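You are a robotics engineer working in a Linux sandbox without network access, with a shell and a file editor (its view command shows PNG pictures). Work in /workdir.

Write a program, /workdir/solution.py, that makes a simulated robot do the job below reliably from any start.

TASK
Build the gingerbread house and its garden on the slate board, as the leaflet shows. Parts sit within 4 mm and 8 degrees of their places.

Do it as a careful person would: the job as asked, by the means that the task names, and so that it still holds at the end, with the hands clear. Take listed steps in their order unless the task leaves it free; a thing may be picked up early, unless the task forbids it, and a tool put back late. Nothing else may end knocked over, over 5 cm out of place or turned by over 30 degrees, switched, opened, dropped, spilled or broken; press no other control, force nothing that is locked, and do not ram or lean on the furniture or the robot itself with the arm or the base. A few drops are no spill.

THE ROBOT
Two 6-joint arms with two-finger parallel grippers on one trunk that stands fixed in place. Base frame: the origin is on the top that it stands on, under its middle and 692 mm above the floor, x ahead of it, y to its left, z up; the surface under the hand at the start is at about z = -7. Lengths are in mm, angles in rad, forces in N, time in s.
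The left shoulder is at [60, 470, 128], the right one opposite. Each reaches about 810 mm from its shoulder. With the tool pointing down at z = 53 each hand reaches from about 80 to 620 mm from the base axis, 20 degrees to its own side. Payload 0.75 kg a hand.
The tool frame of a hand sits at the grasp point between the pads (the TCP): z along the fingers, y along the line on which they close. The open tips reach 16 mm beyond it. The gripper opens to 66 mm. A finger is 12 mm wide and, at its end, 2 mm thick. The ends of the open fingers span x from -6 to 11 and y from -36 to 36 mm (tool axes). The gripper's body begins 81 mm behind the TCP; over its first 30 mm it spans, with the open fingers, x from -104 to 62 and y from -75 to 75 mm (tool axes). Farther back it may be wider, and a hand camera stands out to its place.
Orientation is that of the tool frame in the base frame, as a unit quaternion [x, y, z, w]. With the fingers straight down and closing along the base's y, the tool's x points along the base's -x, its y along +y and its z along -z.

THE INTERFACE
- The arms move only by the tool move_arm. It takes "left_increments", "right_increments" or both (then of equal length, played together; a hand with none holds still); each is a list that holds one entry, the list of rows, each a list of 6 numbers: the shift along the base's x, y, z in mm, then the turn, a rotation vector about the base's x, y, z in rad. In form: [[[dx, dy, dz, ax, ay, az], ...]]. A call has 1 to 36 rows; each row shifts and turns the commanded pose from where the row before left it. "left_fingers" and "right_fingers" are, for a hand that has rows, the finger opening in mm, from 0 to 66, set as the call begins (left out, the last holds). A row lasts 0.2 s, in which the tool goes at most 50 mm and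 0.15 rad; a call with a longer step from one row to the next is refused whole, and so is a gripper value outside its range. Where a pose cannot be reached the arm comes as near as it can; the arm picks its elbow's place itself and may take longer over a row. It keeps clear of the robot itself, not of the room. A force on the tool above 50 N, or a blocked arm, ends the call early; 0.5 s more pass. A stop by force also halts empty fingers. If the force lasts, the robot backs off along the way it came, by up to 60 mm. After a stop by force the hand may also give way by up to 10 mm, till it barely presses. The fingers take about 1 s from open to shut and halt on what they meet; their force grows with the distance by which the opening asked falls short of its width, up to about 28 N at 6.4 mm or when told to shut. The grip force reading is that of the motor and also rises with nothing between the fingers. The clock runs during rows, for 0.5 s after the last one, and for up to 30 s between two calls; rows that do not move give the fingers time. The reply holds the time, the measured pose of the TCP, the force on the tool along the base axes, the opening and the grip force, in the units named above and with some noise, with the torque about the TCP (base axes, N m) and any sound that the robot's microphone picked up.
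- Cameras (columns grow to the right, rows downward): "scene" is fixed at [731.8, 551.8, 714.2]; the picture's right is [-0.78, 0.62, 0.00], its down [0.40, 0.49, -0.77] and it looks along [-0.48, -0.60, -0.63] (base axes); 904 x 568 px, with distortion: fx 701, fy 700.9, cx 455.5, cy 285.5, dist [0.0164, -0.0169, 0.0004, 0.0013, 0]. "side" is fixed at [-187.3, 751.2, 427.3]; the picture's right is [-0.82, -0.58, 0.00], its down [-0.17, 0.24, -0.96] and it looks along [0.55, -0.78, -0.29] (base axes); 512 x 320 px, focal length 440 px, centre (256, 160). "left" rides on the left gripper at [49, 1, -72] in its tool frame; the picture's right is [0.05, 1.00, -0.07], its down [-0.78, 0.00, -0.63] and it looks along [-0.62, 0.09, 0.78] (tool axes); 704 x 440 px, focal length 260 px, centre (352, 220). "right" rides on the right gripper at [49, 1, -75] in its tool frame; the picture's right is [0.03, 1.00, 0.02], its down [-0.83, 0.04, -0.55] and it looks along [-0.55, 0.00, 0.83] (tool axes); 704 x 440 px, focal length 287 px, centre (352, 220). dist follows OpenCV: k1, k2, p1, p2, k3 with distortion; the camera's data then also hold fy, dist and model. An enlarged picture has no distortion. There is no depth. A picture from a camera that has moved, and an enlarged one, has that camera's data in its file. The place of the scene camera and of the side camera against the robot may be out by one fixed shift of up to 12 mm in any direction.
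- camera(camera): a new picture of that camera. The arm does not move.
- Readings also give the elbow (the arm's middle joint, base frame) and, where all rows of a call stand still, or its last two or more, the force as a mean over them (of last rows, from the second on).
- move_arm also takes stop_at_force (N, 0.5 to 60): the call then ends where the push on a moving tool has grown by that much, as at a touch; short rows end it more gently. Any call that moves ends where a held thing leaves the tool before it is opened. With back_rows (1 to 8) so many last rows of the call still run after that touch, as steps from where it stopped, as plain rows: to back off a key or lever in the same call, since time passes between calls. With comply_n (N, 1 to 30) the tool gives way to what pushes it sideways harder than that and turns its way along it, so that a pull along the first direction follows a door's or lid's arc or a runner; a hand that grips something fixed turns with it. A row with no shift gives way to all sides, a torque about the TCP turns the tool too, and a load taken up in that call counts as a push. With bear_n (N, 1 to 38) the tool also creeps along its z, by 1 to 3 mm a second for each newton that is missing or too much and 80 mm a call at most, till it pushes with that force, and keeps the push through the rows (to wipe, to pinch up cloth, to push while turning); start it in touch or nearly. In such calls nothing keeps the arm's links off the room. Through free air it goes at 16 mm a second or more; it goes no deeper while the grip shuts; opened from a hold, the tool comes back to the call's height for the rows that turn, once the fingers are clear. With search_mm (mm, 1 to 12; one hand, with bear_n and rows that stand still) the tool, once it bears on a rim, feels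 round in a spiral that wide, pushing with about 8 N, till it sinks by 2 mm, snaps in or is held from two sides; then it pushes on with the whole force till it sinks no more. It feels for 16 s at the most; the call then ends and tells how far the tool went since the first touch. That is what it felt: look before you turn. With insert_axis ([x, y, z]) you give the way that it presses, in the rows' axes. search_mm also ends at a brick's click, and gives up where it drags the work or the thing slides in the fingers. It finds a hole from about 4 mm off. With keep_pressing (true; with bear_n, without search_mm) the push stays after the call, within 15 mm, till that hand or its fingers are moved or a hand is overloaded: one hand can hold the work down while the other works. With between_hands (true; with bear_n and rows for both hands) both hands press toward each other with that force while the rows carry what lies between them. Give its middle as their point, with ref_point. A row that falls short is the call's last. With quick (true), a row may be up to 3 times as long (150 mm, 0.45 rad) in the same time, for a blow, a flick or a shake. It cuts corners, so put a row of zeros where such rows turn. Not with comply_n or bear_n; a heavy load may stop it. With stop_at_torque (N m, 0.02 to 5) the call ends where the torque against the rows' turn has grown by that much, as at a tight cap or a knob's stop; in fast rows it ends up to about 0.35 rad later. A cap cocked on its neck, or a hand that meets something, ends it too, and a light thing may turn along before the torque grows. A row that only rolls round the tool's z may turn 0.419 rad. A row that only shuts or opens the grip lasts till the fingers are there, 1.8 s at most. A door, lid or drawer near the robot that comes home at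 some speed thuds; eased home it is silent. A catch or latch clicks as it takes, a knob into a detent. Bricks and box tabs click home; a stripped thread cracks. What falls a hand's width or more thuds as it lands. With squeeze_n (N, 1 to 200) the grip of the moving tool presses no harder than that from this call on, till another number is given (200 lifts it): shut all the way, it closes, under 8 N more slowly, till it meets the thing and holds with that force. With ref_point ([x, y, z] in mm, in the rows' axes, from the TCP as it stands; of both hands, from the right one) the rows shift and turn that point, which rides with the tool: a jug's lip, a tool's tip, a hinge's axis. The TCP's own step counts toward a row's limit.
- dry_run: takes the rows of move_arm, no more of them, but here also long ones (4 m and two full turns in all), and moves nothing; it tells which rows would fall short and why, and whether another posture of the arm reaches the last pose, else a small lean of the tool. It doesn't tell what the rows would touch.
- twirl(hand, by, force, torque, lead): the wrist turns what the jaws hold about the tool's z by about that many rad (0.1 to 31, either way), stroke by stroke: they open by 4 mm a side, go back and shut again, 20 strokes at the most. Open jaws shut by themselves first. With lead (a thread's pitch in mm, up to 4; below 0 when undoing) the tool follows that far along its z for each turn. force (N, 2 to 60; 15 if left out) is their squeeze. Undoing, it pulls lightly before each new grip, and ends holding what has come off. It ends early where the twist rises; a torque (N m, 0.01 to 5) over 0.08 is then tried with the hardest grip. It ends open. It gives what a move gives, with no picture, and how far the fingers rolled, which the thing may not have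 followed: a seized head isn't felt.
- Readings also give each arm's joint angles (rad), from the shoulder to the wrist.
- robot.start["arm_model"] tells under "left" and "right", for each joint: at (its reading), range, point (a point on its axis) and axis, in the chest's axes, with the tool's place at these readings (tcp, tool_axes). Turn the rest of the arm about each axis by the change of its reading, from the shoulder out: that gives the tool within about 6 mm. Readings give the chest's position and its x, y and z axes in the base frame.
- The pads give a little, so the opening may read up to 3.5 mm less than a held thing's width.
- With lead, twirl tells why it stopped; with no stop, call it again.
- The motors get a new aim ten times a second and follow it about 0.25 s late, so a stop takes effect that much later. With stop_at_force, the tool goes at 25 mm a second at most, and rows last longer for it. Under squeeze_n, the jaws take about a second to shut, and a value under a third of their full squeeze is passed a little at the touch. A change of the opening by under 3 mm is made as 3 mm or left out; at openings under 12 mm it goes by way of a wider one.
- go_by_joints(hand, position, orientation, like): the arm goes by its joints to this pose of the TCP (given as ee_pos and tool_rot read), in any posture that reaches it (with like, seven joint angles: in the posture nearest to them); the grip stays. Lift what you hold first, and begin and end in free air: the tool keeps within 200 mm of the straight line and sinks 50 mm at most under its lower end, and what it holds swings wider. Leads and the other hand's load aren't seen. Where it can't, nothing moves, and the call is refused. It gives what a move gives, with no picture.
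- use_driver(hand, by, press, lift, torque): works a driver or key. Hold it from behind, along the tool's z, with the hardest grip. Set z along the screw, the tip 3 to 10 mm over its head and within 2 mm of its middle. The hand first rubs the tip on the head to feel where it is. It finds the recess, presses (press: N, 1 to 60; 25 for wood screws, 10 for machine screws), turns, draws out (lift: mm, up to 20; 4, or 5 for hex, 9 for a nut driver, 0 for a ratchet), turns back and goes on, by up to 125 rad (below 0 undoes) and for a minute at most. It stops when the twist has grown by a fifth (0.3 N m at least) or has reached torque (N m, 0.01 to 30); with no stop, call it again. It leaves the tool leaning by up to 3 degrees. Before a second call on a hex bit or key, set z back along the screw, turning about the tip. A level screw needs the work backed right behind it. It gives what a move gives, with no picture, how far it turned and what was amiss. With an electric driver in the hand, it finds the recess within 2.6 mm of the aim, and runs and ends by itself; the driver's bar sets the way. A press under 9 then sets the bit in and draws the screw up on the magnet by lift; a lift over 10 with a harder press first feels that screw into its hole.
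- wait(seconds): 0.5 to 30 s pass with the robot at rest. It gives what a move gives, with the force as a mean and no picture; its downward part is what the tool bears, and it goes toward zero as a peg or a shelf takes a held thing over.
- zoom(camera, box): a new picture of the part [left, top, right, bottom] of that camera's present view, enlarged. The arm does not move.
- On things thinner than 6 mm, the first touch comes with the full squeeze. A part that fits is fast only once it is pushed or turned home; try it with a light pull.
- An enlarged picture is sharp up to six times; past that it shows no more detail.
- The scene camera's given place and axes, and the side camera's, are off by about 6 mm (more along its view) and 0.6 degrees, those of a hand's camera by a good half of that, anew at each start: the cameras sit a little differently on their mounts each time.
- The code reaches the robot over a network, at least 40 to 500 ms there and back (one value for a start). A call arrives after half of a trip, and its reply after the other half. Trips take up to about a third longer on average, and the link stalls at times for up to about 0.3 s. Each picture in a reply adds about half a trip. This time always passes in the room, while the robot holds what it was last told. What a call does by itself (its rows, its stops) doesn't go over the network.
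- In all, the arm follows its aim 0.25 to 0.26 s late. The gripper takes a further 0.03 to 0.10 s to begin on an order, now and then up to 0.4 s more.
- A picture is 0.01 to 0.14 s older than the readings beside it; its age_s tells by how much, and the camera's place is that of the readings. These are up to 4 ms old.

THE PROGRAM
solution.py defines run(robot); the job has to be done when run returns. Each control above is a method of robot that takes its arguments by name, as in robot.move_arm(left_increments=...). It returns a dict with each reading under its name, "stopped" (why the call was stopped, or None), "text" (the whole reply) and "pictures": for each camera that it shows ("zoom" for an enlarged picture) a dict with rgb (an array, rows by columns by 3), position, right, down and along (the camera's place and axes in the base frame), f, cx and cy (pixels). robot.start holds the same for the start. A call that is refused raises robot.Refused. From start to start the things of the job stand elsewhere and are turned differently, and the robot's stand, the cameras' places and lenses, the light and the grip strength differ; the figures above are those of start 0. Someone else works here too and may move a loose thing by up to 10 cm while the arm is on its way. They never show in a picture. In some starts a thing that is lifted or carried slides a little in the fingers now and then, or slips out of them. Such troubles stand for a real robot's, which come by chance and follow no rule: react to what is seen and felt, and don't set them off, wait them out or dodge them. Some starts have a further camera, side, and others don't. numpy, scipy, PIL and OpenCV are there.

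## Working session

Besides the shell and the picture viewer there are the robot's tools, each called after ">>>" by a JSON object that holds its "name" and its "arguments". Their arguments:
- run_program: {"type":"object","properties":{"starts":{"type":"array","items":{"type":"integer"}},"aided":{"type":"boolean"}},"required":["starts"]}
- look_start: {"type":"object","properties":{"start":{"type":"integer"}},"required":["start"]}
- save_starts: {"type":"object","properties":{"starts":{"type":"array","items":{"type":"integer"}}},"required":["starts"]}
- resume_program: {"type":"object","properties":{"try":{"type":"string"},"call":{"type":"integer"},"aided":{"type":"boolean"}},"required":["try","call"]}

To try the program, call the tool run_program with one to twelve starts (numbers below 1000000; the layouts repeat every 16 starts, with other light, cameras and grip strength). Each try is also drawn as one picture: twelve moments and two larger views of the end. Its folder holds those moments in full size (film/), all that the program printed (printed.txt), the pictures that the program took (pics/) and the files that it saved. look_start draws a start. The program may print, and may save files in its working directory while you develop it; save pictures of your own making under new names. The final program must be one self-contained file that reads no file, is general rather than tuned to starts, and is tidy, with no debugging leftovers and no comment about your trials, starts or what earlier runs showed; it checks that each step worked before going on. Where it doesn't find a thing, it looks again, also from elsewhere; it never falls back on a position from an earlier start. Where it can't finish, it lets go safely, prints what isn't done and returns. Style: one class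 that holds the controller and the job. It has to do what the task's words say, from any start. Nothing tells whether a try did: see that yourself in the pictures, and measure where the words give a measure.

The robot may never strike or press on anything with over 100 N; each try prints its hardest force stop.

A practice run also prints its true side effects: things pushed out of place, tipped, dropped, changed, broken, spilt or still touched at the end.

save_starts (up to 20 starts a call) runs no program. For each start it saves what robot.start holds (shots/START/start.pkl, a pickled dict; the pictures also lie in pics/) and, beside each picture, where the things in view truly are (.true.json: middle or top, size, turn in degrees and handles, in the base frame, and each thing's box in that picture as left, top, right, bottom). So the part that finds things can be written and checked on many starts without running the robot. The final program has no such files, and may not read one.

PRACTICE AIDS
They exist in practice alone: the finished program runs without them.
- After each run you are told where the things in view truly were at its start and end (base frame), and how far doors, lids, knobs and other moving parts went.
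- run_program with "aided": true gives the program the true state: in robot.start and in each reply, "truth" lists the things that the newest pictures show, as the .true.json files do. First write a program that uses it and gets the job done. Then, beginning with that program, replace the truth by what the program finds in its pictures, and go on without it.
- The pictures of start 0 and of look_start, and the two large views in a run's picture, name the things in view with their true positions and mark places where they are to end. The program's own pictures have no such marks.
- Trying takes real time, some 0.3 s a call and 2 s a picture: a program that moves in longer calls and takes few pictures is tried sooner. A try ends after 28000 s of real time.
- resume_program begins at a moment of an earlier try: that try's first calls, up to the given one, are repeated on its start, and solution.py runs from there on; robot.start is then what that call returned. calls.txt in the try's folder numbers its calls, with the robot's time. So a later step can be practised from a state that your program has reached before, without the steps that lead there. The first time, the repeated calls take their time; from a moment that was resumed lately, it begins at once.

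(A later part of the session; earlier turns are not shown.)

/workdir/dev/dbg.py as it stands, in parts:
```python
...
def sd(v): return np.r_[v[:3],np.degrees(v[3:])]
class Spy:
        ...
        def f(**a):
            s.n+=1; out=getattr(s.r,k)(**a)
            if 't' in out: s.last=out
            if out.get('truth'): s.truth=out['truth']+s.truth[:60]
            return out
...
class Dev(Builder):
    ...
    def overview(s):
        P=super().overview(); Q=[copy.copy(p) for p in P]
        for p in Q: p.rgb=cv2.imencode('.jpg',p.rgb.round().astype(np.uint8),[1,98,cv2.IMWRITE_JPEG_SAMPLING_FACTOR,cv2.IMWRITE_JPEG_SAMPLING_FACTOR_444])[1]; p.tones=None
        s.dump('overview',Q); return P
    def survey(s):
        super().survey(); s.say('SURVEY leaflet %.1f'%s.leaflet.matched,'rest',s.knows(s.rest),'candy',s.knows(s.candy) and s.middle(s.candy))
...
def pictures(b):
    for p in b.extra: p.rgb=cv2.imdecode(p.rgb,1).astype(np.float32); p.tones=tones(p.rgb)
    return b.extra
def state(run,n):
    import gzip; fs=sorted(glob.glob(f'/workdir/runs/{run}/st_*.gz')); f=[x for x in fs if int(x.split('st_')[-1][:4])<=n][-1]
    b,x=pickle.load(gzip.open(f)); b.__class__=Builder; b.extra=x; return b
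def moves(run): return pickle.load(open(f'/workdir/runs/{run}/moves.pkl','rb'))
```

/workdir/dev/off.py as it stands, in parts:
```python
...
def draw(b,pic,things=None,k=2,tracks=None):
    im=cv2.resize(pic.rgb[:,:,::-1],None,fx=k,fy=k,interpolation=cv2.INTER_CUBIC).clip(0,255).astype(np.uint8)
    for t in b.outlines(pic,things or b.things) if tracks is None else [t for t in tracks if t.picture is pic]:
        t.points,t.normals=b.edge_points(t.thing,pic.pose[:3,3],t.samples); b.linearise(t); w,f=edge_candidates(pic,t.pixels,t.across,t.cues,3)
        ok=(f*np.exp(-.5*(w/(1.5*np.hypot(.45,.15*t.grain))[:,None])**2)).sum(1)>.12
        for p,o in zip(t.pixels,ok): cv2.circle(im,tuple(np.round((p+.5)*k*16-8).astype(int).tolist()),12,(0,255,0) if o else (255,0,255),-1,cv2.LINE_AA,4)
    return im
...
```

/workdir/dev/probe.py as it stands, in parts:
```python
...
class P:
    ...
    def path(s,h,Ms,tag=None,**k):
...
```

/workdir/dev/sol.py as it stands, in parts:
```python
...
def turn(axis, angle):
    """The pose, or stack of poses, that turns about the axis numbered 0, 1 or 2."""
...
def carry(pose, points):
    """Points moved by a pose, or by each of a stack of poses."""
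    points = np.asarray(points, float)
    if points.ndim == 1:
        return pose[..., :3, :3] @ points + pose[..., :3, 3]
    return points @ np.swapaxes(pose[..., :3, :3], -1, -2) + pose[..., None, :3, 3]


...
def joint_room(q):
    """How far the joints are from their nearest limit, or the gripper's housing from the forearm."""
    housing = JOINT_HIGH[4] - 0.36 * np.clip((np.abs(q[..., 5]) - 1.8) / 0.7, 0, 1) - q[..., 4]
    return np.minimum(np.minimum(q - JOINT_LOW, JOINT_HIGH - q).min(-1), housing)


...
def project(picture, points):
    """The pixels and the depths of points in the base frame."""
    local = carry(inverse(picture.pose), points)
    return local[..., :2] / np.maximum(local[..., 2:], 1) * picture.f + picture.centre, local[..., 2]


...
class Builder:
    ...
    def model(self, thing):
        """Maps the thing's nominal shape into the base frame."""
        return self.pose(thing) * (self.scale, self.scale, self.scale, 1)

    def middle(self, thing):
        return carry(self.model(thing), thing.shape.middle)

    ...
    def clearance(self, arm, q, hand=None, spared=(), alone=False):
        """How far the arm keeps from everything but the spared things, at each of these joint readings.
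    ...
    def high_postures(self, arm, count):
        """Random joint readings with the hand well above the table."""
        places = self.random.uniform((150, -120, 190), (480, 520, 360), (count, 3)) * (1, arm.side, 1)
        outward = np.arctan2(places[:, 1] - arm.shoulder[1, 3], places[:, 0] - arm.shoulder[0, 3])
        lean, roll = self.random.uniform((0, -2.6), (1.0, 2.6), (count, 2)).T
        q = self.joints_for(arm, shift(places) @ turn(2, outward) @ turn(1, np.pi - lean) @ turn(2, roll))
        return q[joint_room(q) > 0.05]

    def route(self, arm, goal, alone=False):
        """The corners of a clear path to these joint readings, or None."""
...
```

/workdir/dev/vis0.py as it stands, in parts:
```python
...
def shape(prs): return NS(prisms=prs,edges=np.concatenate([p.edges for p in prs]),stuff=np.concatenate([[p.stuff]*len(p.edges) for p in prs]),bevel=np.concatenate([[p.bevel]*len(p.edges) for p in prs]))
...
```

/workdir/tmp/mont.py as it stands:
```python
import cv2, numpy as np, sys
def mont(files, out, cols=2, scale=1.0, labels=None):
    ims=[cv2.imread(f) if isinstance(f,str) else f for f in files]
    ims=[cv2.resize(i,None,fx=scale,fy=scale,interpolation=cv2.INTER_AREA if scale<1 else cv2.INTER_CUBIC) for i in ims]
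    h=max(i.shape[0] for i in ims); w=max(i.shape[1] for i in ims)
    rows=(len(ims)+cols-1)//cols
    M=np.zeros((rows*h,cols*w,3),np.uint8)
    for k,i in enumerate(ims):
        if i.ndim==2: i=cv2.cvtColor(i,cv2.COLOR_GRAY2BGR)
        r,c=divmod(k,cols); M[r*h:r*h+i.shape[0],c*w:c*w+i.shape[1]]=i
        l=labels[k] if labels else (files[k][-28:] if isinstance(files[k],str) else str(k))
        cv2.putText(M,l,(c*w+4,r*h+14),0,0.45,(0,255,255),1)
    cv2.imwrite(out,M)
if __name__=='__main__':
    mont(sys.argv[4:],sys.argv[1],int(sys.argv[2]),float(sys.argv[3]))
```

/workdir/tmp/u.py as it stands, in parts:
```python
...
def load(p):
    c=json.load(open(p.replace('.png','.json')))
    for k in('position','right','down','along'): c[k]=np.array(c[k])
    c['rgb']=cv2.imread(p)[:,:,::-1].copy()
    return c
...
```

>>> {"name": "run_program", "arguments": {"starts": [112,115,116,119]}}

```text
start 112: the program ran to its end; ended at 383 s after 246 calls; force stops 0; side effects: ginger tree is still touched; picture: runs/015_start112/film.png
truly, at the start (base frame, mm): slate board middle [302.0, -55.0, 2.0], turned -90.0 degrees; gingerbread side wall middle [154.0, 290.0, 45.0], turned 91.0 degrees; gingerbread side wall middle [278.0, 291.0, 45.0], turned -89.0 degrees; gingerbread gable middle [237.0, 291.0, 71.0], turned 91.0 degrees; gingerbread gable middle [361.0, 292.0, 71.0], turned 91.0 degrees; gingerbread lower tree half middle [415.0, -312.0, 47.0], turned 96.0 degrees; gingerbread lower tree half middle [454.0, -309.0, 47.0], turned -84.0 degrees; gingerbread upper tree half middle [339.0, -320.0, 47.0], turned 96.0 degrees; gingerbread upper tree half middle [377.0, -316.0, 47.0], turned -84.0 degrees; gingerbread fence middle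 [223.0, -331.0, 26.0], turned 96.0 degrees; gingerbread fence middle [262.0, -327.0, 26.0], turned 96.0 degrees; gingerbread toadstool middle [300.0, -324.0, 29.0], turned 96.0 degrees; gingerbread roof panel middle [195.0, 290.0, 49.0], turned 91.0 degrees; gingerbread roof panel middle [319.0, 292.0, 49.0], turned -89.0 degrees; candy stick middle [176.0, -188.0, 7.0], turned -159.0 degrees; coconut milk tin middle [478.0, 174.0, 43.0], turned -137.0 degrees
truly, at the end (base frame, mm): slate board middle [302.0, -55.0, 2.0], turned -90.0 degrees; gingerbread side wall middle [154.0, 290.0, 45.0], turned 91.0 degrees; gingerbread side wall middle [278.0, 291.0, 45.0], turned -89.0 degrees; gingerbread gable middle [237.0, 291.0, 71.0], turned 91.0 degrees; gingerbread gable middle [361.0, 292.0, 71.0], turned 91.0 degrees; gingerbread lower tree half middle [360.0, -183.0, 226.0], turned 89.0 degrees; gingerbread lower tree half middle [451.0, -309.0, 47.0], turned -84.0 degrees; gingerbread upper tree half middle [336.0, -321.0, 47.0], turned 96.0 degrees; gingerbread upper tree half middle [375.0, -317.0, 47.0], turned -84.0 degrees; gingerbread fence middle [199.0, 12.0, 22.0], turned -91.0 degrees; gingerbread fence middle [198.0, -119.0, 22.0], turned 90.0 degrees; gingerbread toadstool middle [243.0, -14.0, 25.0], turned 89.0 degrees; gingerbread roof panel middle [195.0, 290.0, 49.0], turned 91.0 degrees; gingerbread roof panel middle [319.0, 292.0, 49.0], turned -89.0 degrees; candy stick middle [121.0, 121.0, -1.0], turned -162.0 degrees; narrow biscuit rack middle [336.0, -321.0, 6.0], turned -84.0 degrees
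101 Trouble: the toadstool and its place were not both seen
115 Trouble: the toadstool and its place were not both seen
199 Trouble: the fence and its place were not both seen
246 Trouble: the lower tree half and its place were not both seen
troubles')
                       ^^^^^^^^^^^^^^^^^^^^^^^^^^^^^^^^^^^
KeyError: 'too many troubles'

real 412 cpu 40 calls 246 open 11

start 115: the program ran to its end; ended at 358 s after 213 calls; force stops 0; side effects: none; picture: runs/015_start115/film.png
truly, at the start (base frame, mm): slate board middle [232.0, -8.0, 9.0], turned 91.0 degrees; gingerbread side wall middle [158.0, 234.0, 53.0], turned 117.0 degrees; gingerbread side wall middle [196.0, 253.0, 53.0], turned 117.0 degrees; gingerbread gable middle [308.0, 311.0, 80.0], turned 117.0 degrees; gingerbread gable middle [346.0, 330.0, 80.0], turned 117.0 degrees; gingerbread lower tree half middle [333.0, -259.0, 55.0], turned 96.0 degrees; gingerbread lower tree half middle [450.0, -246.0, 55.0], turned 96.0 degrees; gingerbread upper tree half middle [411.0, -250.0, 55.0], turned 96.0 degrees; gingerbread upper tree half middle [372.0, -255.0, 55.0], turned 96.0 degrees; gingerbread fence middle [216.0, -272.0, 33.0], turned 96.0 degrees; gingerbread fence middle [255.0, -268.0, 33.0], turned 96.0 degrees; gingerbread toadstool middle [294.0, -263.0, 36.0], turned 96.0 degrees; gingerbread roof panel middle [233.0, 272.0, 57.0], turned 117.0 degrees; gingerbread roof panel middle [271.0, 292.0, 57.0], turned 117.0 degrees; candy stick middle [278.0, -420.0, 6.0], turned 8.0 degrees; gherkins jar middle [482.0, 69.0, 66.0], turned -136.0 degrees
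truly, at the end (base frame, mm): slate board middle [232.0, -8.0, 9.0], turned 91.0 degrees; gingerbread side wall middle [158.0, 234.0, 53.0], turned 117.0 degrees; gingerbread side wall middle [196.0, 253.0, 53.0], turned 117.0 degrees; gingerbread gable middle [308.0, 311.0, 80.0], turned 117.0 degrees; gingerbread gable middle [346.0, 330.0, 80.0], turned 117.0 degrees; gingerbread lower tree half middle [286.0, -114.0, 51.0], turned 92.0 degrees; gingerbread lower tree half middle [449.0, -246.0, 55.0], turned 96.0 degrees; gingerbread upper tree half middle [410.0, -251.0, 55.0], turned 96.0 degrees; gingerbread upper tree half middle [371.0, -255.0, 55.0], turned 96.0 degrees; gingerbread fence middle [337.0, 61.0, 29.0], turned -89.0 degrees; gingerbread fence middle [340.0, -71.0, 29.0], turned -89.0 degrees; gingerbread toadstool middle [294.0, -48.0, 33.0], turned 91.0 degrees; gingerbread roof panel middle [233.0, 272.0, 57.0], turned 117.0 degrees; gingerbread roof panel middle [271.0, 292.0, 57.0], turned 117.0 degrees; candy stick middle [278.0, -420.0, 6.0], turned 8.0 degrees; narrow biscuit rack middle [332.0, -259.0, 13.0], turned -84.0 degrees
129 Trouble: the fence and its place were not both seen
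140 Trouble: the fence and its place were not both seen
188 Trouble: the lower tree half and its place were not both seen
213 Trouble: no clear way for the right arm
troubles')
                       ^^^^^^^^^^^^^^^^^^^^^^^^^^^^^^^^^^^
KeyError: 'too many troubles'

real 371 cpu 36 calls 213 open 10

start 116: the program ran to its end; ended at 1061 s after 630 calls; force stops 0; side effects: ginger wall is still touched; ginger roof is still touched; picture: runs/015_start116/film.png
truly, at the start (base frame, mm): slate board middle [245.0, 96.0, 1.0], turned 98.0 degrees; gingerbread side wall middle [345.0, 401.0, 47.0], turned -73.0 degrees; gingerbread side wall middle [260.0, 376.0, 47.0], turned 107.0 degrees; gingerbread gable middle [387.0, 414.0, 75.0], turned 107.0 degrees; gingerbread gable middle [430.0, 426.0, 75.0], turned 107.0 degrees; gingerbread lower tree half middle [399.0, -222.0, 49.0], turned 89.0 degrees; gingerbread lower tree half middle [358.0, -221.0, 49.0], turned 89.0 degrees; gingerbread upper tree half middle [316.0, -220.0, 49.0], turned 89.0 degrees; gingerbread upper tree half middle [440.0, -222.0, 49.0], turned 89.0 degrees; gingerbread fence middle [193.0, -218.0, 26.0], turned 89.0 degrees; gingerbread fence middle [234.0, -219.0, 26.0], turned 89.0 degrees; gingerbread toadstool middle [275.0, -219.0, 30.0], turned 89.0 degrees; gingerbread roof panel middle [302.0, 388.0, 51.0], turned 107.0 degrees; gingerbread roof panel middle [217.0, 363.0, 51.0], turned -73.0 degrees; candy stick middle [216.0, -344.0, -3.0], turned -31.0 degrees; wide biscuit rack middle [323.0, 395.0, 5.0], turned -73.0 degrees
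truly, at the end (base frame, mm): slate board middle [247.0, 82.0, 1.0], turned 97.0 degrees; gingerbread side wall middle [212.0, 28.0, 76.0], turned -173.0 degrees; gingerbread side wall middle [199.0, 126.0, 43.0], turned -173.0 degrees; gingerbread gable middle [153.0, 72.0, 102.0], turned -83.0 degrees; gingerbread gable middle [259.0, 86.0, 102.0], turned 97.0 degrees; gingerbread lower tree half middle [315.0, -23.0, 45.0], turned 97.0 degrees; gingerbread lower tree half middle [286.0, 202.0, 45.0], turned 98.0 degrees; gingerbread upper tree half middle [286.0, 202.0, 45.0], turned -172.0 degrees; gingerbread upper tree half middle [314.0, -23.0, 45.0], turned 7.0 degrees; gingerbread fence middle [367.0, 27.0, 22.0], turned -83.0 degrees; gingerbread fence middle [348.0, 166.0, 22.0], turned -83.0 degrees; gingerbread toadstool middle [316.0, 48.0, 26.0], turned 97.0 degrees; gingerbread roof panel middle [320.0, 223.0, 305.0], turned 70.0 degrees; gingerbread roof panel middle [217.0, 363.0, 51.0], turned -73.0 degrees; candy stick middle [216.0, -344.0, -3.0], turned -31.0 degrees; narrow biscuit rack middle [316.0, -220.0, 5.0], turned -91.0 degrees
136 Trouble: the fence and its place were not both seen
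350 Trouble: the side wall has been moved
614 Trouble: a part that was in its place has shifted
630 Trouble: no clear way for the right arm
troubles')
                       ^^^^^^^^^^^^^^^^^^^^^^^^^^^^^^^^^^^
KeyError: 'too many troubles'

real 1096 cpu 81 calls 630 open 4

start 119: the program ran to its end; ended at 318 s after 211 calls; force stops 0; side effects: ginger tree is still touched; picture: runs/015_start119/film.png
truly, at the start (base frame, mm): slate board middle [298.0, -59.0, 5.0], turned 175.0 degrees; gingerbread side wall middle [273.0, 297.0, 48.0], turned 73.0 degrees; gingerbread side wall middle [390.0, 260.0, 48.0], turned 73.0 degrees; gingerbread gable middle [429.0, 248.0, 74.0], turned 73.0 degrees; gingerbread gable middle [468.0, 236.0, 74.0], turned 73.0 degrees; gingerbread lower tree half middle [450.0, -314.0, 50.0], turned 72.0 degrees; gingerbread lower tree half middle [413.0, -303.0, 50.0], turned 72.0 degrees; gingerbread upper tree half middle [377.0, -291.0, 50.0], turned 72.0 degrees; gingerbread upper tree half middle [486.0, -326.0, 50.0], turned 72.0 degrees; gingerbread fence middle [268.0, -257.0, 29.0], turned 72.0 degrees; gingerbread fence middle [304.0, -268.0, 29.0], turned 72.0 degrees; gingerbread toadstool middle [341.0, -280.0, 32.0], turned 72.0 degrees; gingerbread roof panel middle [351.0, 272.0, 52.0], turned 73.0 degrees; gingerbread roof panel middle [312.0, 285.0, 52.0], turned 73.0 degrees; candy stick middle [143.0, -289.0, 2.0], turned 31.0 degrees; wide biscuit rack middle [370.0, 266.0, 10.0], turned -107.0 degrees
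truly, at the end (base frame, mm): slate board middle [297.0, -61.0, 5.0], turned 175.0 degrees; gingerbread side wall middle [273.0, 297.0, 48.0], turned 73.0 degrees; gingerbread side wall middle [390.0, 260.0, 48.0], turned 73.0 degrees; gingerbread gable middle [429.0, 248.0, 74.0], turned 73.0 degrees; gingerbread gable middle [468.0, 236.0, 74.0], turned 73.0 degrees; gingerbread lower tree half middle [450.0, -314.0, 86.0], turned 72.0 degrees; gingerbread lower tree half middle [197.0, -2.0, 46.0], turned -5.0 degrees; gingerbread upper tree half middle [377.0, -291.0, 50.0], turned 72.0 degrees; gingerbread upper tree half middle [486.0, -326.0, 50.0], turned 72.0 degrees; gingerbread fence middle [241.0, 47.0, 25.0], turned 175.0 degrees; gingerbread fence middle [370.0, 36.0, 25.0], turned 175.0 degrees; gingerbread toadstool middle [342.0, -5.0, 28.0], turned -4.0 degrees; gingerbread roof panel middle [351.0, 272.0, 52.0], turned 73.0 degrees; gingerbread roof panel middle [312.0, 285.0, 52.0], turned 73.0 degrees; candy stick middle [143.0, -289.0, 2.0], turned 31.0 degrees; narrow biscuit rack middle [377.0, -291.0, 10.0], turned -108.0 degrees
51 Trouble: no clear way for the left arm
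56 Trouble: the toadstool or its place has moved
175 Trouble: the lower tree half and its place were not both seen
211 Trouble: no clear way for the right arm
troubles')
                       ^^^^^^^^^^^^^^^^^^^^^^^^^^^^^^^^^^^
KeyError: 'too many troubles'

real 332 cpu 36 calls 211 open 10
```

```bash
cd /workdir; cat > tmp/lg.sh <<'EOF'
#!/bin/sh
# lg.sh run from to [grep]
awk -v a=$2 -v b=$3 '$1>=a && $1<=b' /workdir/runs/$1/log.txt | grep -E "${4:-.}" | sed -E 's/^ *([0-9]+) +[0-9]+ +[0-9]+ +/\1 /; s/  +/ /g; s/\[ /[/g; s/ \]/]/g; s/0\.([0-9])/.\1/g' | cut -c1-${W:-170}
EOF
sed -i 's|; s/0\\.(\[0-9\])/.\\1/g||' tmp/lg.sh; chmod +x tmp/lg.sh; tmp/lg.sh 015_start112 30 125 'fuse|PLAN|DONE|JUMP|SURVEY|TOLD|read_'; tmp/lg.sh 015_start115 115 140 'fuse|JUMP'; grep -c JUMP runs/015*/log.txt
```

```text
30 fuse l wi:35/0.77/1.6 bo:97/0.96/1.5
32 fuse l wi:115/0.26/0.1 bo:178/0.94/0.0
32 read_rack wide rack 244 ['ga', 'ro', 'si', 'ga', 'ro', 'si']
34 fuse r na:269/0.87/0.3
36 fuse r na:267/0.55/0.7 bo:61/0.75/0.7
36 read_rack narrow rack 80 ['lo', 'lo', 'up', 'up', 'to', 'fe', 'fe']
36 SURVEY leaflet 26.6 rest True candy [180. -190.7 11.]
36 PLAN candy stick -> table 2.9 room 0 [('right', '-15,9/0f')] [0. 0. 0. 0. 0. 0.]
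38 fuse r bo:67/1.00/0.1 ca:144/0.95/3.3
41 fuse r bo:45/0.62/0.3 ca:114/0.99/0.3
56 fuse lrs bo:92/0.90/1.0 ca*:243/0.98/1.8 [-0.4 -0.3 -0.7 0.4 -0.2 -0.4]
61 JUMP board [-2.9 -1.5 0.5 -0.2 0.2 0.7]
61 fuse lr bo:24/0.79/3.3 ca*:157/0.98/1.5 [0.5 -0.3 0.1 1.2 -0.6 -0.5]
69 fuse lr bo:14/0.57/0.2 ca*:147/0.99/0.9 [0.8 -0.2 0.3 1. -1.1 -0.6]
74 fuse lr bo:26/0.62/0.7 ca:248/0.99/2.8
74 DONE candy stick [0.1 1.7 -1.7 -0.5 -0.9 0.3] misfit 0.61 scale 0.9623
74 PLAN toadstool -> toadstool 0.9 room 0 [('right', '-11,35/-30')] [0. 0. 0. 0. 0. 180.]
77 fuse r na:57/0.67/0.1 up:47/0.68/0.1 to:75/0.65/0.1 fe:105/0.70/0.1
80 fuse r na:52/0.71/0.1 up:47/0.87/0.1 to:65/0.43/0.1 fe:87/0.64/0.1
93 JUMP board [2.9 2.4 -1.7 -0. 0. -0.7]
93 fuse lrs bo:588/0.98/4.2
97 fuse lrs bo:569/0.97/0.1
101 fuse lrs bo:597/0.97/0.2
101 TOLD Trouble: the toadstool and its place were not both seen
101 PLAN toadstool -> toadstool 0.8 room 0 [('right', '-11,35/-30')] [0. 0. 0. 0. 0. 180.]
107 fuse lrs bo:614/0.96/0.1
111 fuse lrs bo:622/0.97/0.1
115 fuse lrs bo:647/0.98/0.1
115 TOLD Trouble: the toadstool and its place were not both seen
115 PLAN toadstool -> toadstool 1.2 room 0 [('right', '-11,35/-30')] [0. 0. 0. 0. 0. 180.]
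120 fuse lrs bo:586/0.97/0.1 to*:206/0.81/2.4 [0.1 0.1 -2.1 0.6 4.2 0.5]
125 fuse lr bo:275/0.84/0.0 to*:133/0.83/1.1 [0.8 -0.1 -2.5 0.8 4.2 0.5]
121 fuse lrs bo:303/0.93/0.4 fe:114/0.87/0.5
125 fuse lrs bo:295/0.92/0.2 fe:150/0.90/0.2
129 fuse lrs bo:275/0.92/0.1 fe:71/0.83/0.1
134 fuse ls bo:289/0.94/0.1 fe:81/0.83/0.1
137 fuse ls bo:277/0.91/0.0 fe:71/0.82/0.0
140 fuse ls bo:306/0.93/0.0 fe:66/0.79/0.0
runs/015_start112/log.txt:3
runs/015_start115/log.txt:2
runs/015_start116/log.txt:17
runs/015_start119/log.txt:1
```

```bash
cd /workdir; tmp/lg.sh 015_start112 72 101; tmp/lg.sh 015_start119 46 56;  tmp/lg.sh 015_start119 205 211; tmp/lg.sh 015_start115 207 213
```

```text
72 withdraw r [-0. -0.7 28.5] left [0.2 1.4 6.4 0.5 -0.1 0.] P -1.0
74 fuse lr bo:26/0.62/0.7 ca:248/0.99/2.8
74 DONE candy stick [0.1 1.7 -1.7 -0.5 -0.9 0.3] misfit 0.61 scale 0.9623
74 PLAN toadstool -> toadstool 0.9 room 0 [('right', '-11,35/-30')] [0. 0. 0. 0. 0. 180.]
75 travel right 16 gap 20.5 q [0.79 0.61 1.31 -0.23 2.02 -1.57]
76 set_fingers right 1 gap 66.1
77 fuse r na:57/0.67/0.1 up:47/0.68/0.1 to:75/0.65/0.1 fe:105/0.70/0.1
78 set_fingers right 1 gap 17.8
79 travel right 14 gap 17.8 q [0.03 -0.16 2.35 0.66 1.08 -1.94]
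80 fuse r na:52/0.71/0.1 up:47/0.87/0.1 to:65/0.43/0.1 fe:87/0.64/0.1
81 grasp r [-2.2 4.5 -11.5] left [0.8 2.2 1. 0. 0. -0.3] P 0.2
82 grasp r [-0.3 14.2 -19.8] left [-0.4 0. 0.2 -0.4 -0.3 0.2] P -0.2
83 settle r [-0.8 4. -6.7] left [-0.5 -0. 0.1 -0.4 -0.1 -0.1] P 0.2
84 set_fingers right 1 gap 5.9
85 set_fingers right 1 gap 5.9
86 grasp r [0. 0. 6.] left [1. 0.2 1. 0.2 0.1 0.2] P -9.5
87 grasp r [1. 0.2 30.6] left [0.7 0.3 1.6 0.3 -0.1 0.1] P -9.5
88 travel right 11 gap 5.9 q [1.07 0.25 1.85 0.46 0.63 -0.75]
89 make_way right 7 gap 5.9 q [0.9 0.07 1.68 0.02 0.79 -0.25]
90 travel left 14 gap 66.1 q [-1.42 0.1 2.01 0.66 0.64 -1.87]
93 JUMP board [2.9 2.4 -1.7 -0. 0. -0.7]
93 fuse lrs bo:588/0.98/4.2
94 travel left 8 gap 66.1 q [-1.58 0.17 1.9 0.8 0.88 -2.85]
97 fuse lrs bo:569/0.97/0.1
98 travel left 11 gap 66.1 q [-1.58 0.22 2.15 1.41 0.81 -2.25]
101 fuse lrs bo:597/0.97/0.2
101 TOLD Trouble: the toadstool and its place were not both seen
101 PLAN toadstool -> toadstool 0.8 room 0 [('right', '-11,35/-30')] [0. 0. 0. 0. 0. 180.]
46 set_fingers right 1 gap 5.9
47 set_fingers right 1 gap 5.9
48 grasp r [0. 0. 6.] left [0.1 0.2 1. -0. -0.1 -0.2] P -7.6
49 grasp r [0.1 0.2 30.5] left [0. 0.1 0.5 0.1 0. -0.1] P -8.0
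51 travel right 40 gap 5.9 q [1.29 0.61 1.35 -0.74 1.15 -1.48]
51 TOLD Trouble: no clear way for the left arm
51 PLAN toadstool -> toadstool 0.9 room 0 [('right', '-11,35/-40f')] [0. 0. 0. 0. 0. 180.]
52 travel right 3 gap 5.9 q [1.3 0.67 1.32 -0.74 1.17 -1.5]
53 travel left 27 gap 65.9 q [-0.66 0.47 1.53 -0.89 1.12 2.33]
56 fuse lrs bo:390/0.96/1.1 to*:102/0.71/1.7 [0.9 0.4 0.4 -1.4 0.7 -1.4]
56 TOLD Trouble: the toadstool or its place has moved
205 grasp r [0.1 1.1 -7.6] left [0. -0.3 1.9 0.1 -0.2 0.3] P -0.8
206 grasp r [1.4 3.7 -21.7] left [0.1 -0.3 0.2 0.2 -0.2 0.2] P -0.7
207 settle r [0.6 1.1 -7.7] left [-0. -0.9 0.5 0.2 -0.2 0.2] P 0.5
208 set_fingers right 1 gap 6.2
209 set_fingers right 1 gap 6.2
210 grasp r [0. 0. 6.] left [0.4 0.5 1.4 -0.1 -0.1 -0.] P -8.8
211 grasp r [0.4 0.5 30.8] left [-0.4 0.2 -0.6 -0.2 0.1 -0.1] P -9.1
211 TOLD Trouble: no clear way for the right arm
211 Traceback (most recent call last):
207 withdraw r [1. -7. 32.7] left [0.7 -0.8 -0.9 -0.3 0.4 -0.2] P -9.6
209 fuse lr bo:188/0.93/0.1 to:106/0.71/0.4 fe:227/0.91/0.2 lo:279/0.80/0.9
209 DONE lower tree half [0.6 0.6 0.7 0.1 -0.2 0.7] misfit 0.24 scale 0.9790
209 PLAN lower tree half -> lower tree half 0.8 room 0 [('right', '10,66/-30f')] [0. 0. 0. 0. 0. 0.]
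210 travel right 11 gap 13.9 q [0.79 -0.07 2.01 -0.48 0.84 0.68]
211 set_fingers right 1 gap 65.6
212 fuse r na:64/0.81/0.8 lo:119/0.97/1.2 up:88/0.94/1.0
213 set_fingers right 1 gap 17.9
213 TOLD Trouble: no clear way for the right arm
213 Traceback (most recent call last):
```

```bash
cd /workdir; cat > tmp/p3.py <<'EOF'
import sys; sys.path.insert(0,'/workdir/dev')
from dbg import *
np.set_printoptions(precision=2)
def why(b,arm,q,**k):
    things,room=b.things,b.room; out={}
    b.room=room*0+99
    for t in things:
        if t.arm: continue
        out[t.kind]=min(out.get(t.kind,99),b.clearance(arm,q[None],spared=[x for x in things if x is not t],alone=True)[0])
    out['self']=b.clearance(arm,q[None],spared=things,alone=True)[0]; out['other']=b.clearance(arm,q[None],spared=things)[0]
    b.room=room; out['room']=b.clearance(arm,q[None],spared=things,alone=True)[0]
    return {k:round(float(v),1) for k,v in out.items() if v<min(30,out['self']) or k=='self'}
if __name__=='__main__':
  for run,n,side in (('015_start119',51,0),('015_start119',211,1),('015_start115',213,1),('015_start116',630,1)):
    b=state(run,n); a=b.arms[side]; print(run,n,a.q,joint_room(a.q),a.gap,why(b,a,a.q))
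    goal=b.high_postures(a,20); goal=goal[b.clearance(a,goal)>30][:4]
    print([None if (r:=b.route(a,g,alone=True)) is None else len(r) for g in goal])
EOF
python tmp/p3.py;  tmp/lg.sh 015_start116 0 700 'PLAN|DONE|JUMP|TOLD'
```

```text
015_start119 51 [-1.3  -0.15  2.08  0.68  1.4  -1.55] 0.496 65.9 {'self': 38.0}
[1, 2, 1, 1]
015_start119 211 [0.27 0.16 1.76 0.19 1.12 2.07] 0.8140000000000001 6.2 {'narrow rack': 21.9, 'self': 38.0, 'room': 9.8}
[None, 2, None, 2]
015_start115 213 [ 0.79 -0.07  2.02 -0.49  0.84  0.68] 0.5800000000000001 17.9 {'self': 38.0}
[1, 1, 2, 1]
015_start116 630 [ 1.28  0.65  1.   -0.04  1.52  1.08] 0.5189999999999999 6.2 {'board': 22.2, 'toadstool': 30.0, 'gable': 0.6, 'self': 38.0}
[None, None, None, None]
40 PLAN toadstool -> toadstool 0.7 room 0 [('right', '-11,35/-40')] [0. 0. 0. 0. 0. 0.]
62 JUMP board [-1. 0.8 -0.4 -0. 0. 0.1]
72 DONE toadstool [0. 0.3 0.3 0.9 -0.1 -0.6] misfit 0.14 scale 1.0336
72 PLAN fence -> fence 1.2 room 0 [('right', '11,26/10')] [0. 0. 0. 0. 0. 180.]
108 DONE fence [-0.7 -0.4 0.4 -0.1 0. -0.] misfit 0.21 scale 1.0348
108 PLAN fence -> fence 2.4 room 0 [('left', '32,26/30')] [0. 0. 0. 0. 0. 180.]
110 JUMP narrow rack [0.2 -3.1 0.5 -0.2 0. -0.3]
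136 TOLD Trouble: the fence and its place were not both seen
136 PLAN fence -> fence 1.4 room 0 [('left', '32,26/30')] [0. 0. 0. 0. 0. 180.]
156 DONE fence [0.9 -0.2 0.7 -1.5 -0.2 0.1] misfit 0.29 scale 1.0341
156 PLAN lower tree half -> lower tree half 0.3 room 0 [('right', '-10,66/-10')] [0. 0. 0. 0. 0. 0.]
190 DONE lower tree half [-0. 0.4 0.8 0.1 -0.1 0.7] misfit 0.22 scale 1.0339
190 PLAN lower tree half -> lower tree half 0.9 room 0 [('right', '-10,66/-60')] [0. 0. 0. 0. 0. 0.]
229 DONE lower tree half [0.4 0. 0.6 -0.6 -0. 0.7] misfit 0.21 scale 1.0329
229 PLAN upper tree half -> upper tree half 1.4 room 0 [('right', '-14,43/-20f')] [0. 0. 0. 0. 0. 180.]
235 JUMP upper tree half [-2.3 0.6 0.4 0.4 -1.2 -0.5]
254 JUMP toadstool [-1.8 0.9 2.1 2.6 2.5 -0.4]
287 DONE upper tree half [0.1 -0.8 2. 0. -0.1 0.1] misfit 0.54 scale 1.0330
287 PLAN upper tree half -> upper tree half 2.6 room 0 [('left', '0,79/60f')] [0. 0. 18. 0. 0. 0.]
344 DONE upper tree half [-0.3 -0.2 0.6 0. 0. 0.1] misfit 0.19 scale 1.0328
344 PLAN side wall -> side wall 0.2 room 0 [('left', '0,64/-10f')] [0. 0. 0. 0. 0. 0.]
350 TOLD Trouble: the side wall has been moved
350 PLAN side wall -> side wall 0.2 room 0 [('left', '0,64/-10')] [0. 0. 0. 0. 0. 0.]
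374 JUMP side wall [-0.7 0.4 6.6 -6.2 -2.8 3.2]
380 JUMP board [-14.2 0.4 -0.1 -0.1 -0. -0.5]
385 JUMP side wall [8.2 -3.9 4.3 6.6 -2.8 -3.4]
385 DONE side wall [8.4 -3.7 4.2 6.6 -2.7 -3.4] misfit 2.78 scale 1.0325
385 PLAN side wall -> side wall 0.0 room 0 [('left', '0,64/0f')] [0. 0. 0. 0. 0. 0.]
391 JUMP side wall [6.1 -2.1 6.3 -0.6 -3. 0.1]
420 DONE side wall [-0.3 0.2 0.5 0. -0.2 0.2] misfit 0.16 scale 1.0323
420 PLAN side wall -> side wall 0.6 room 0 [('left', '0,64/-20f')] [0. 0. 0. 0. 0. 180.]
454 DONE side wall [0.1 0.6 0.6 0.2 0. 0.] misfit 0.20 scale 1.0322
454 PLAN gable -> gable 0.1 room 0 [('left', '0,112/0')] [0. 0. 0. 0. 0. 180.]
505 DONE gable [-0.6 -0.1 0.6 0. -0.1 0.] misfit 0.23 scale 1.0319
505 PLAN gable -> gable 0.2 room 0 [('left', '0,112/30f')] [0. 0. 0. 0. 0. 0.]
552 DONE gable [-0.2 -0.1 0.4 -0.2 0. 0.1] misfit 0.11 scale 1.0318
552 PLAN roof panel -> roof panel 0.1 room 0 [('left', '0,80/-10f')] [0. 0. 1. 0. -1.6 180.]
575 JUMP lower tree half [-1.9 1.4 -0.9 0.6 0.3 -2.8]
581 JUMP lower tree half [1.4 0.7 2. 1. -0.8 -1.7]
586 JUMP upper tree half [0.6 -2. -1.7 -1.3 0.7 -0.]
586 JUMP roof panel [3. -1. 0.1 -1.2 -0. -0.3]
586 DONE roof panel [3.5 -1. 0.2 -1.2 -0.1 -0.2] misfit 0.85 scale 1.0317
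586 PLAN roof panel -> roof panel 0.2 room 0 [('left', '0,80/20')] [0. 0. 1. 1. 0. 0.]
589 JUMP gable [0.6 0.4 -1.6 -0.1 0.7 -0.2]
589 JUMP roof panel [-3. -0. 0.2 0.9 0.4 0.3]
609 JUMP upper tree half [0.1 1.3 -0.3 0.1 0.2 -0.5]
614 JUMP side wall [-0.8 -0. 0. -3.4 -0.9 0.2]
614 TOLD Trouble: a part that was in its place has shifted
616 PLAN side wall -> side wall 0.1 room 0 [('right', '0,64/0f')] [0. 0. 0. 0. 0. 180.]
618 JUMP side wall [0.7 -0.3 -0.1 3.7 0.6 0.3]
630 TOLD Trouble: no clear way for the right arm
```

```bash
cd /workdir; tmp/lg.sh 015_start116 346 385 | grep -v set_fing; cd runs/015_start116; ls v03[5-8]*; python ../../tmp/mont.py ../../tmp/a.png 3 0.55 $(ls v036[0-9][lr].jpg v037[34]*.jpg | tail -6)
```

```text
347 fuse l bo:22/0.95/0.0 wi:52/0.31/0.1 ro:168/1.00/0.1 si:144/0.99/0.1 ro:148/0.91/0.1 lo:5/1.00/0.1
349 travel left 10 gap 17.8 q [-0.59 -0.26 2.24 0.13 1.31 0.68]
350 fuse l bo:55/0.80/0.1 wi:8/0.75/0.1 ro:47/0.94/0.1 si:149/0.44/0.1 ro:48/0.46/0.2 lo:25/0.72/0.1
350 TOLD Trouble: the side wall has been moved
350 PLAN side wall -> side wall 0.2 room 0 [('left', '0,64/-10')] [0. 0. 0. 0. 0. 0.]
351 travel left 11 gap 17.8 q [-1.28 -0.34 2.31 0.55 1.53 -0.95]
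353 fuse l bo:12/1.00/0.0 wi:63/0.44/0.1 ro:188/0.99/0.1 si:162/1.00/0.1 ro:142/0.82/0.1
355 travel left 19 gap 17.6 q [-0.58 -0.28 2.25 0.14 1.33 -2.45]
356 fuse l wi:6/0.67/0.1 ro:44/1.00/0.1 si:185/0.68/0.1 ro:42/0.55/0.1
357 grasp l [1.2 1.7 -8.9] left [0. 1.3 -0.5 -0.2 -0.2 -0.] P 0.2
358 grasp l [-1.1 5.3 -24.1] left [-0.4 -0.6 0.2 -0.2 -0.3 -0.4] P 0.5
359 settle l [-0.7 0.8 -7.7] left [-0.4 -0.7 -0.2 0.2 0. -0.] P -0.4
362 grasp l [0. 0. 6.] left [0.1 -0.4 0.6 -0.1 -0. -0.2] P -10.6
363 grasp l [0.1 -0.4 31.] left [-0.9 0.4 1.1 -0.1 -0. -0.3] P -10.9
365 travel left 40 gap 6.2 q [-1.09 0.1 1.85 -0.16 1.25 2.]
366 travel right 10 gap 66.0 q [0.85 0.66 1.21 1.02 1.39 -1.23]
369 fuse rls bo:242/0.96/0.4 lo:54/0.89/0.4 up:135/0.84/0.4 si*:512/0.90/0.6 [-0.6 0.1 0.3 0.1 0.4 0.1]
370 set_down l [-0.1 1.6 -9.7] left [4.6 5.9 20.9 -3.1 -1.9 3.7] P 23.6
371 set_down l [4.6 5.9 13.9] left [4.5 8.8 16. -2. -1.7 3.9] P 17.8
372 set_down l [4.5 8.8 10.] left [4.4 9.2 15.2 -2.3 -1.7 4.1] P 18.1
374 JUMP side wall [-0.7 0.4 6.6 -6.2 -2.8 3.2]
374 fuse rl bo:78/0.82/0.1 lo:6/0.50/0.4 up:74/0.84/0.8 si*:311/0.91/7.1 [1.3 -1.1 0.5 -1.9 -0.8 -0.1]
375 pressure_after l [3.6 10. 3.] left [4.1 9. 17.9 -2.7 -1.8 3.6] P 16.1
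376 pressure_after l [4.1 9. 15.6] left [3.9 12.3 19.2 -2.1 -1.6 4.3] P 12.2
377 pressure_after l [3.9 12.3 16.8] left [4.5 11.2 21.9 -2.2 -1.8 4.1] P 6.4
378 pressure_after l [4.5 11.2 18.6] left [4.1 11.2 22.4 -2. -1.5 4.3] P 4.9
380 JUMP board [-14.2 0.4 -0.1 -0.1 -0. -0.5]
380 fuse rl bo:77/0.96/14.2 lo:6/0.83/14.7 up:76/0.88/14.5 si*:252/0.22/0.2 [1.3 -1.1 0.5 -1.9 -0.7 -0.1]
382 withdraw l [1.2 0.4 7.9] left [4.7 7.9 23.1 -2.8 -1.9 4.3] P -0.4
383 withdraw l [9.9 9.8 56.7] left [3.1 1.5 13.3 -1.6 -1. 2.3] P -8.8
385 JUMP side wall [8.2 -3.9 4.3 6.6 -2.8 -3.4]
385 fuse rl bo:77/0.90/0.2 lo:6/0.83/0.4 up:79/0.86/0.4 si:381/0.68/11.2
385 DONE side wall [8.4 -3.7 4.2 6.6 -2.7 -3.4] misfit 2.78 scale 1.0325
385 PLAN side wall -> side wall 0.0 room 0 [('left', '0,64/0f')] [0. 0. 0. 0. 0. 0.]
v0350l.jpg
v0353l.jpg
v0356l.jpg
v0367r.jpg
v0368l.jpg
v0369s.jpg
v0373r.jpg
v0374l.jpg
v0379r.jpg
v0380l.jpg
v0384r.jpg
v0385l.jpg
v0388l.jpg
```

View /workdir/tmp/a.png

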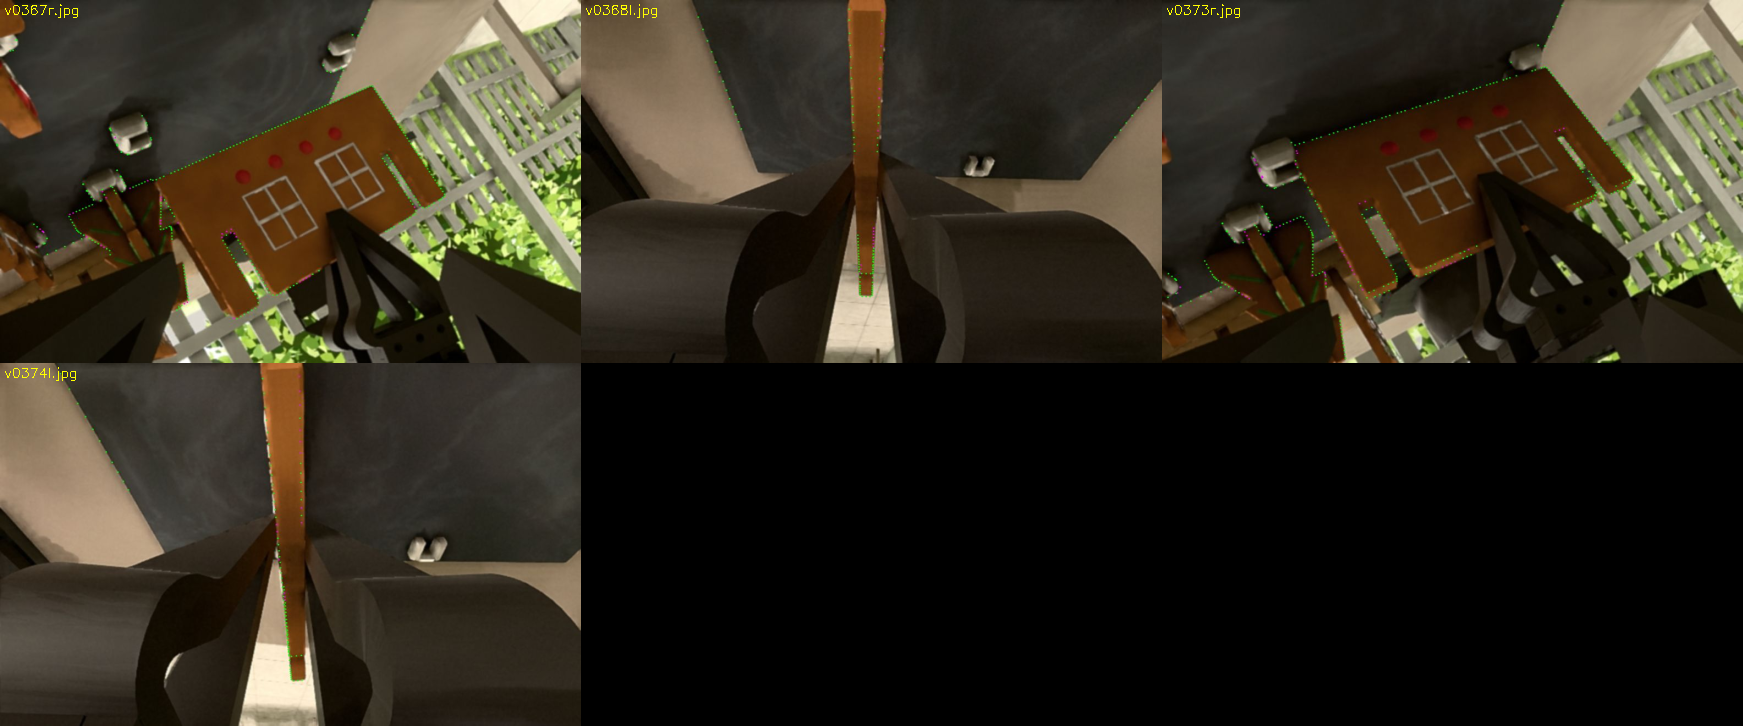

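```bash
cd /workdir; cat > tmp/p4.py <<'EOF'
import sys; sys.path.insert(0,'/workdir/dev')
from dbg import *
run,a,b=sys.argv[1],int(sys.argv[2]),int(sys.argv[3])
for m in moves(run):
    if a<=m['n']<=b: print(m['n'],m['who'][:6],m['arm'][0],m['rows'],'q-goal',((m['q']-m['goal'])*1e3).round(),'cmd-goal',((m['cmd']-m['goal'])*1e3).round(),'eff',(m['effort']*1e3).round(),'lead',sd(m['lead']))
EOF
python tmp/p4.py 015_start116 362 372 | sed -E 's/  +/ /g; s/\. / /g'; python tmp/p4.py 015_start116 383 394 | sed -E 's/  +/ /g; s/\. / /g' | grep -v set_fi; sed -n 364,372p runs/015_start116/calls.txt | cut -c1-200
```

```text
362 steer l 1 q-goal [ 0 2 1 1 -1 -4.] cmd-goal [ 1 -8 4 -2 -28 -3.] eff [ -0 -11 -10 -0 5 -0.] lead [ 1.6 -1.7 -7.3 -0.5 -0.3 0.1]
363 steer l 5 q-goal [-0 7 -2 1 -2 -6.] cmd-goal [ -0 -11 6 -3 -27 -3.] eff [ -3 -12 -11 -3 6 -1.] lead [ 1.6 -1.7 -7.3 -0.5 -0.3 0.1]
365 travel l 40 q-goal [ 2 -4 1 -7 -6 5.] cmd-goal [ -1 5 4 -7 -26 8.] eff [-2 18 -3 3 2 1.] lead [ 1.3 -1.5 -7 -0.5 -0.3 -0 ]
366 travel r 10 q-goal [ -1 -6 20 13 -8 -17.] cmd-goal [ -1 4 29 19 -18 -29.] eff [ 0 17 12 5 7 2.] lead [ -0.3 0.2 -12.6 0 -0.3 -0.2]
370 steer l 2 q-goal [-19 84 -34 -0 21 43.] cmd-goal [-26 129 -21 7 -12 58.] eff [-5 98 32 -4 0 12.] lead [ -5.6 -6.6 -41.3 4.5 2.2 -4.8]
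371 steer l 3 q-goal [-18 74 -40 -6 19 50.] cmd-goal [-23 95 -19 0 -13 57.] eff [ -4 78 47 -5 -10 8.] lead [ -5.6 -6.6 -41.3 4.5 2.2 -4.8]
372 steer l 3 q-goal [-20 78 -48 -2 29 49.] cmd-goal [-23 97 -22 6 -12 57.] eff [ -8 79 45 2 -12 13.] lead [ -5.6 -6.6 -41.3 4.5 2.2 -4.8]
383 steer l 9 q-goal [-9 43 -9 -1 3 31.] cmd-goal [ -7 18 -10 3 -16 25.] eff [ 4 -14 -7 3 6 2.] lead [ -1.1 -2.9 -19.5 1.6 0.5 -1.9]
386 travel l 19 q-goal [-11 20 0 0 -9 10.] cmd-goal [ -9 31 15 -14 -31 25.] eff [ 6 11 9 -5 -4 -4.] lead [ 0.3 -2.2 -12.7 0.7 0 -0.7]
390 travel l 14 q-goal [-8 6 3 13 -5 -6.] cmd-goal [ -2 14 -0 7 -20 2.] eff [ -4 13 -10 3 -0 1.] lead [ 1.1 -0.5 -9 0.4 -0.1 -0.2]
392 steer l 1 q-goal [-4 5 -0 6 -3 -9.] cmd-goal [ 7 13 -2 -8 -12 7.] eff [ 2 17 -9 -3 5 -1.] lead [ 1 0.1 -7.7 0.3 0.5 0.2]
393 steer l 4 q-goal [ 5 5 1 -2 2 -1.] cmd-goal [ 4 13 11 -12 -18 13.] eff [-5 18 10 -3 -6 -1.] lead [ 1 0.2 -7 0.2 0.5 0 ]
394 steer l 1 q-goal [ 3 0 0 0 2 -3.] cmd-goal [ 3 11 10 -9 -19 15.] eff [-1 18 10 3 -5 2.] lead [ 0.7 -0.2 -6.3 0.1 0.4 -0.1]
364 631.0 s move_arm
365 632.8 s move_arm
366 636.2 s move_arm
367 636.8 s zoom
368 637.5 s zoom
369 638.2 s zoom
370 640.2 s move_arm
371 642.4 s move_arm
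372 644.0 s move_arm
```

```bash
cd /workdir; cat > tmp/rmaps.py <<'EOF'
import sys; sys.path.insert(0,'/workdir/dev')
from dbg import *
def picture(b,k=2.8):
    im=cv2.applyColorMap((np.minimum(np.maximum(b.skylines[1],b.skylines[0]/8),300)/300*255).astype(np.uint8),cv2.COLORMAP_TURBO); im=cv2.resize(im,None,fx=k,fy=k,interpolation=0)
    for t in b.things: cv2.polylines(im,[cv2.convexHull(((carry(b.model(t),t.shape.edges[:,0])[:,:2]-MAP_LOW)/8*k+k/2)[:,::-1].astype(np.int32))],True,(0,255,255))
    return im
if __name__=='__main__':
    runs=[os.path.basename(r) for a in sys.argv[1:] for r in sorted(glob.glob(f'/workdir/runs/{a}*'))]
    mont([picture(state(r,50)) for r in runs],'/workdir/tmp/a.png',4,1,runs)
EOF
python tmp/rmaps.py 015; grep -h SURVEY runs/015*/log.txt
```

```text
  36    66   18 SURVEY leaflet 26.6 rest True candy [ 180.  -190.7   11. ]
  36    69   17 SURVEY leaflet 25.0 rest True candy False
  40    86   20 SURVEY leaflet 25.4 rest True candy [ 219.7 -343.6   -1. ]
  36    64   17 SURVEY leaflet 6.9 rest True candy [ 145.2 -290.6    0.8]
```

View /workdir/tmp/a.png

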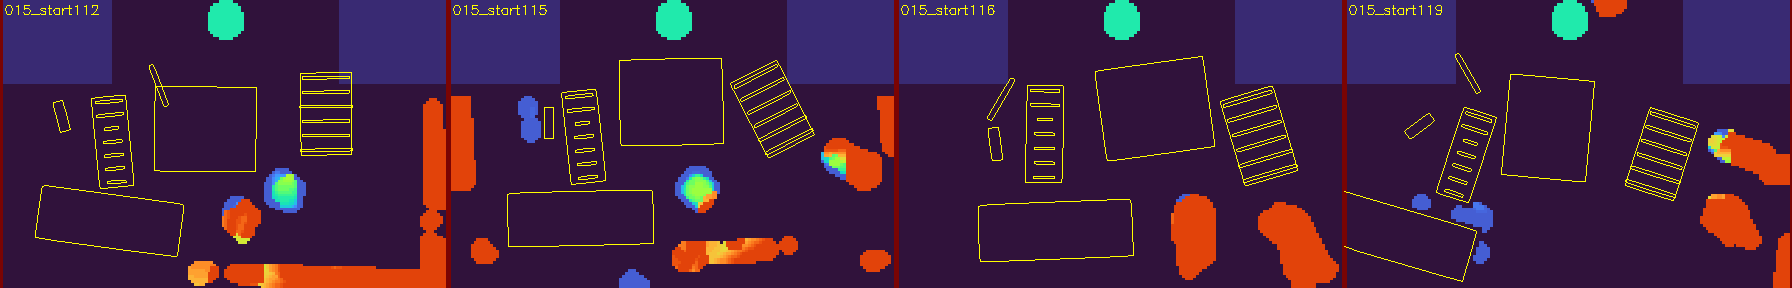

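```bash
cd /workdir; cat >> dev/dbg.py <<'EOF'
def resurvey(run,n=0):
    """state right after an overview (the first at or after call n), with its pictures"""
    import gzip; f=[x for x in sorted(glob.glob(f'/workdir/runs/{run}/st_*overview.gz')) if int(x.split('st_')[-1][:4])>=n][0]
    b,x=pickle.load(gzip.open(f)); b.__class__=Builder; b.extra=x; P=pictures(b); b.overview=lambda:P; b.study_rack=lambda r:None; return b,P
EOF
cat > tmp/p2.py <<'EOF'
import sys; sys.path.insert(0,'/workdir/dev')
from dbg import *
ims=[]
b,P=resurvey('015_start119'); b.survey()
for p in (P[7],P[9],P[-1]):
    im=p.rgb[:,:,::-1].astype(np.uint8).copy()
    for uv in project(p,carry(b.model(b.leaflet)@turn(0,-np.pi/6),PRINTS))[0]: cv2.circle(im,tuple(uv.astype(int).tolist()),3,(255,0,255),-1)
    ims.append(cv2.resize(im,(704,440)))
b,P=resurvey('015_start115'); f=b.search
def s(*a,**k):
    r=f(*a,**k)
    if a[0][0] is b.candy: print('score',r[1],b.middle(b.candy)); ims.extend(draw(b,p,[b.candy],k=1) for p in a[1][:3])
    return r
b.search=s; b.survey()
mont(ims,'/workdir/tmp/a.png',3,.8)
EOF
python tmp/p2.py
```

```text
(no output)
```

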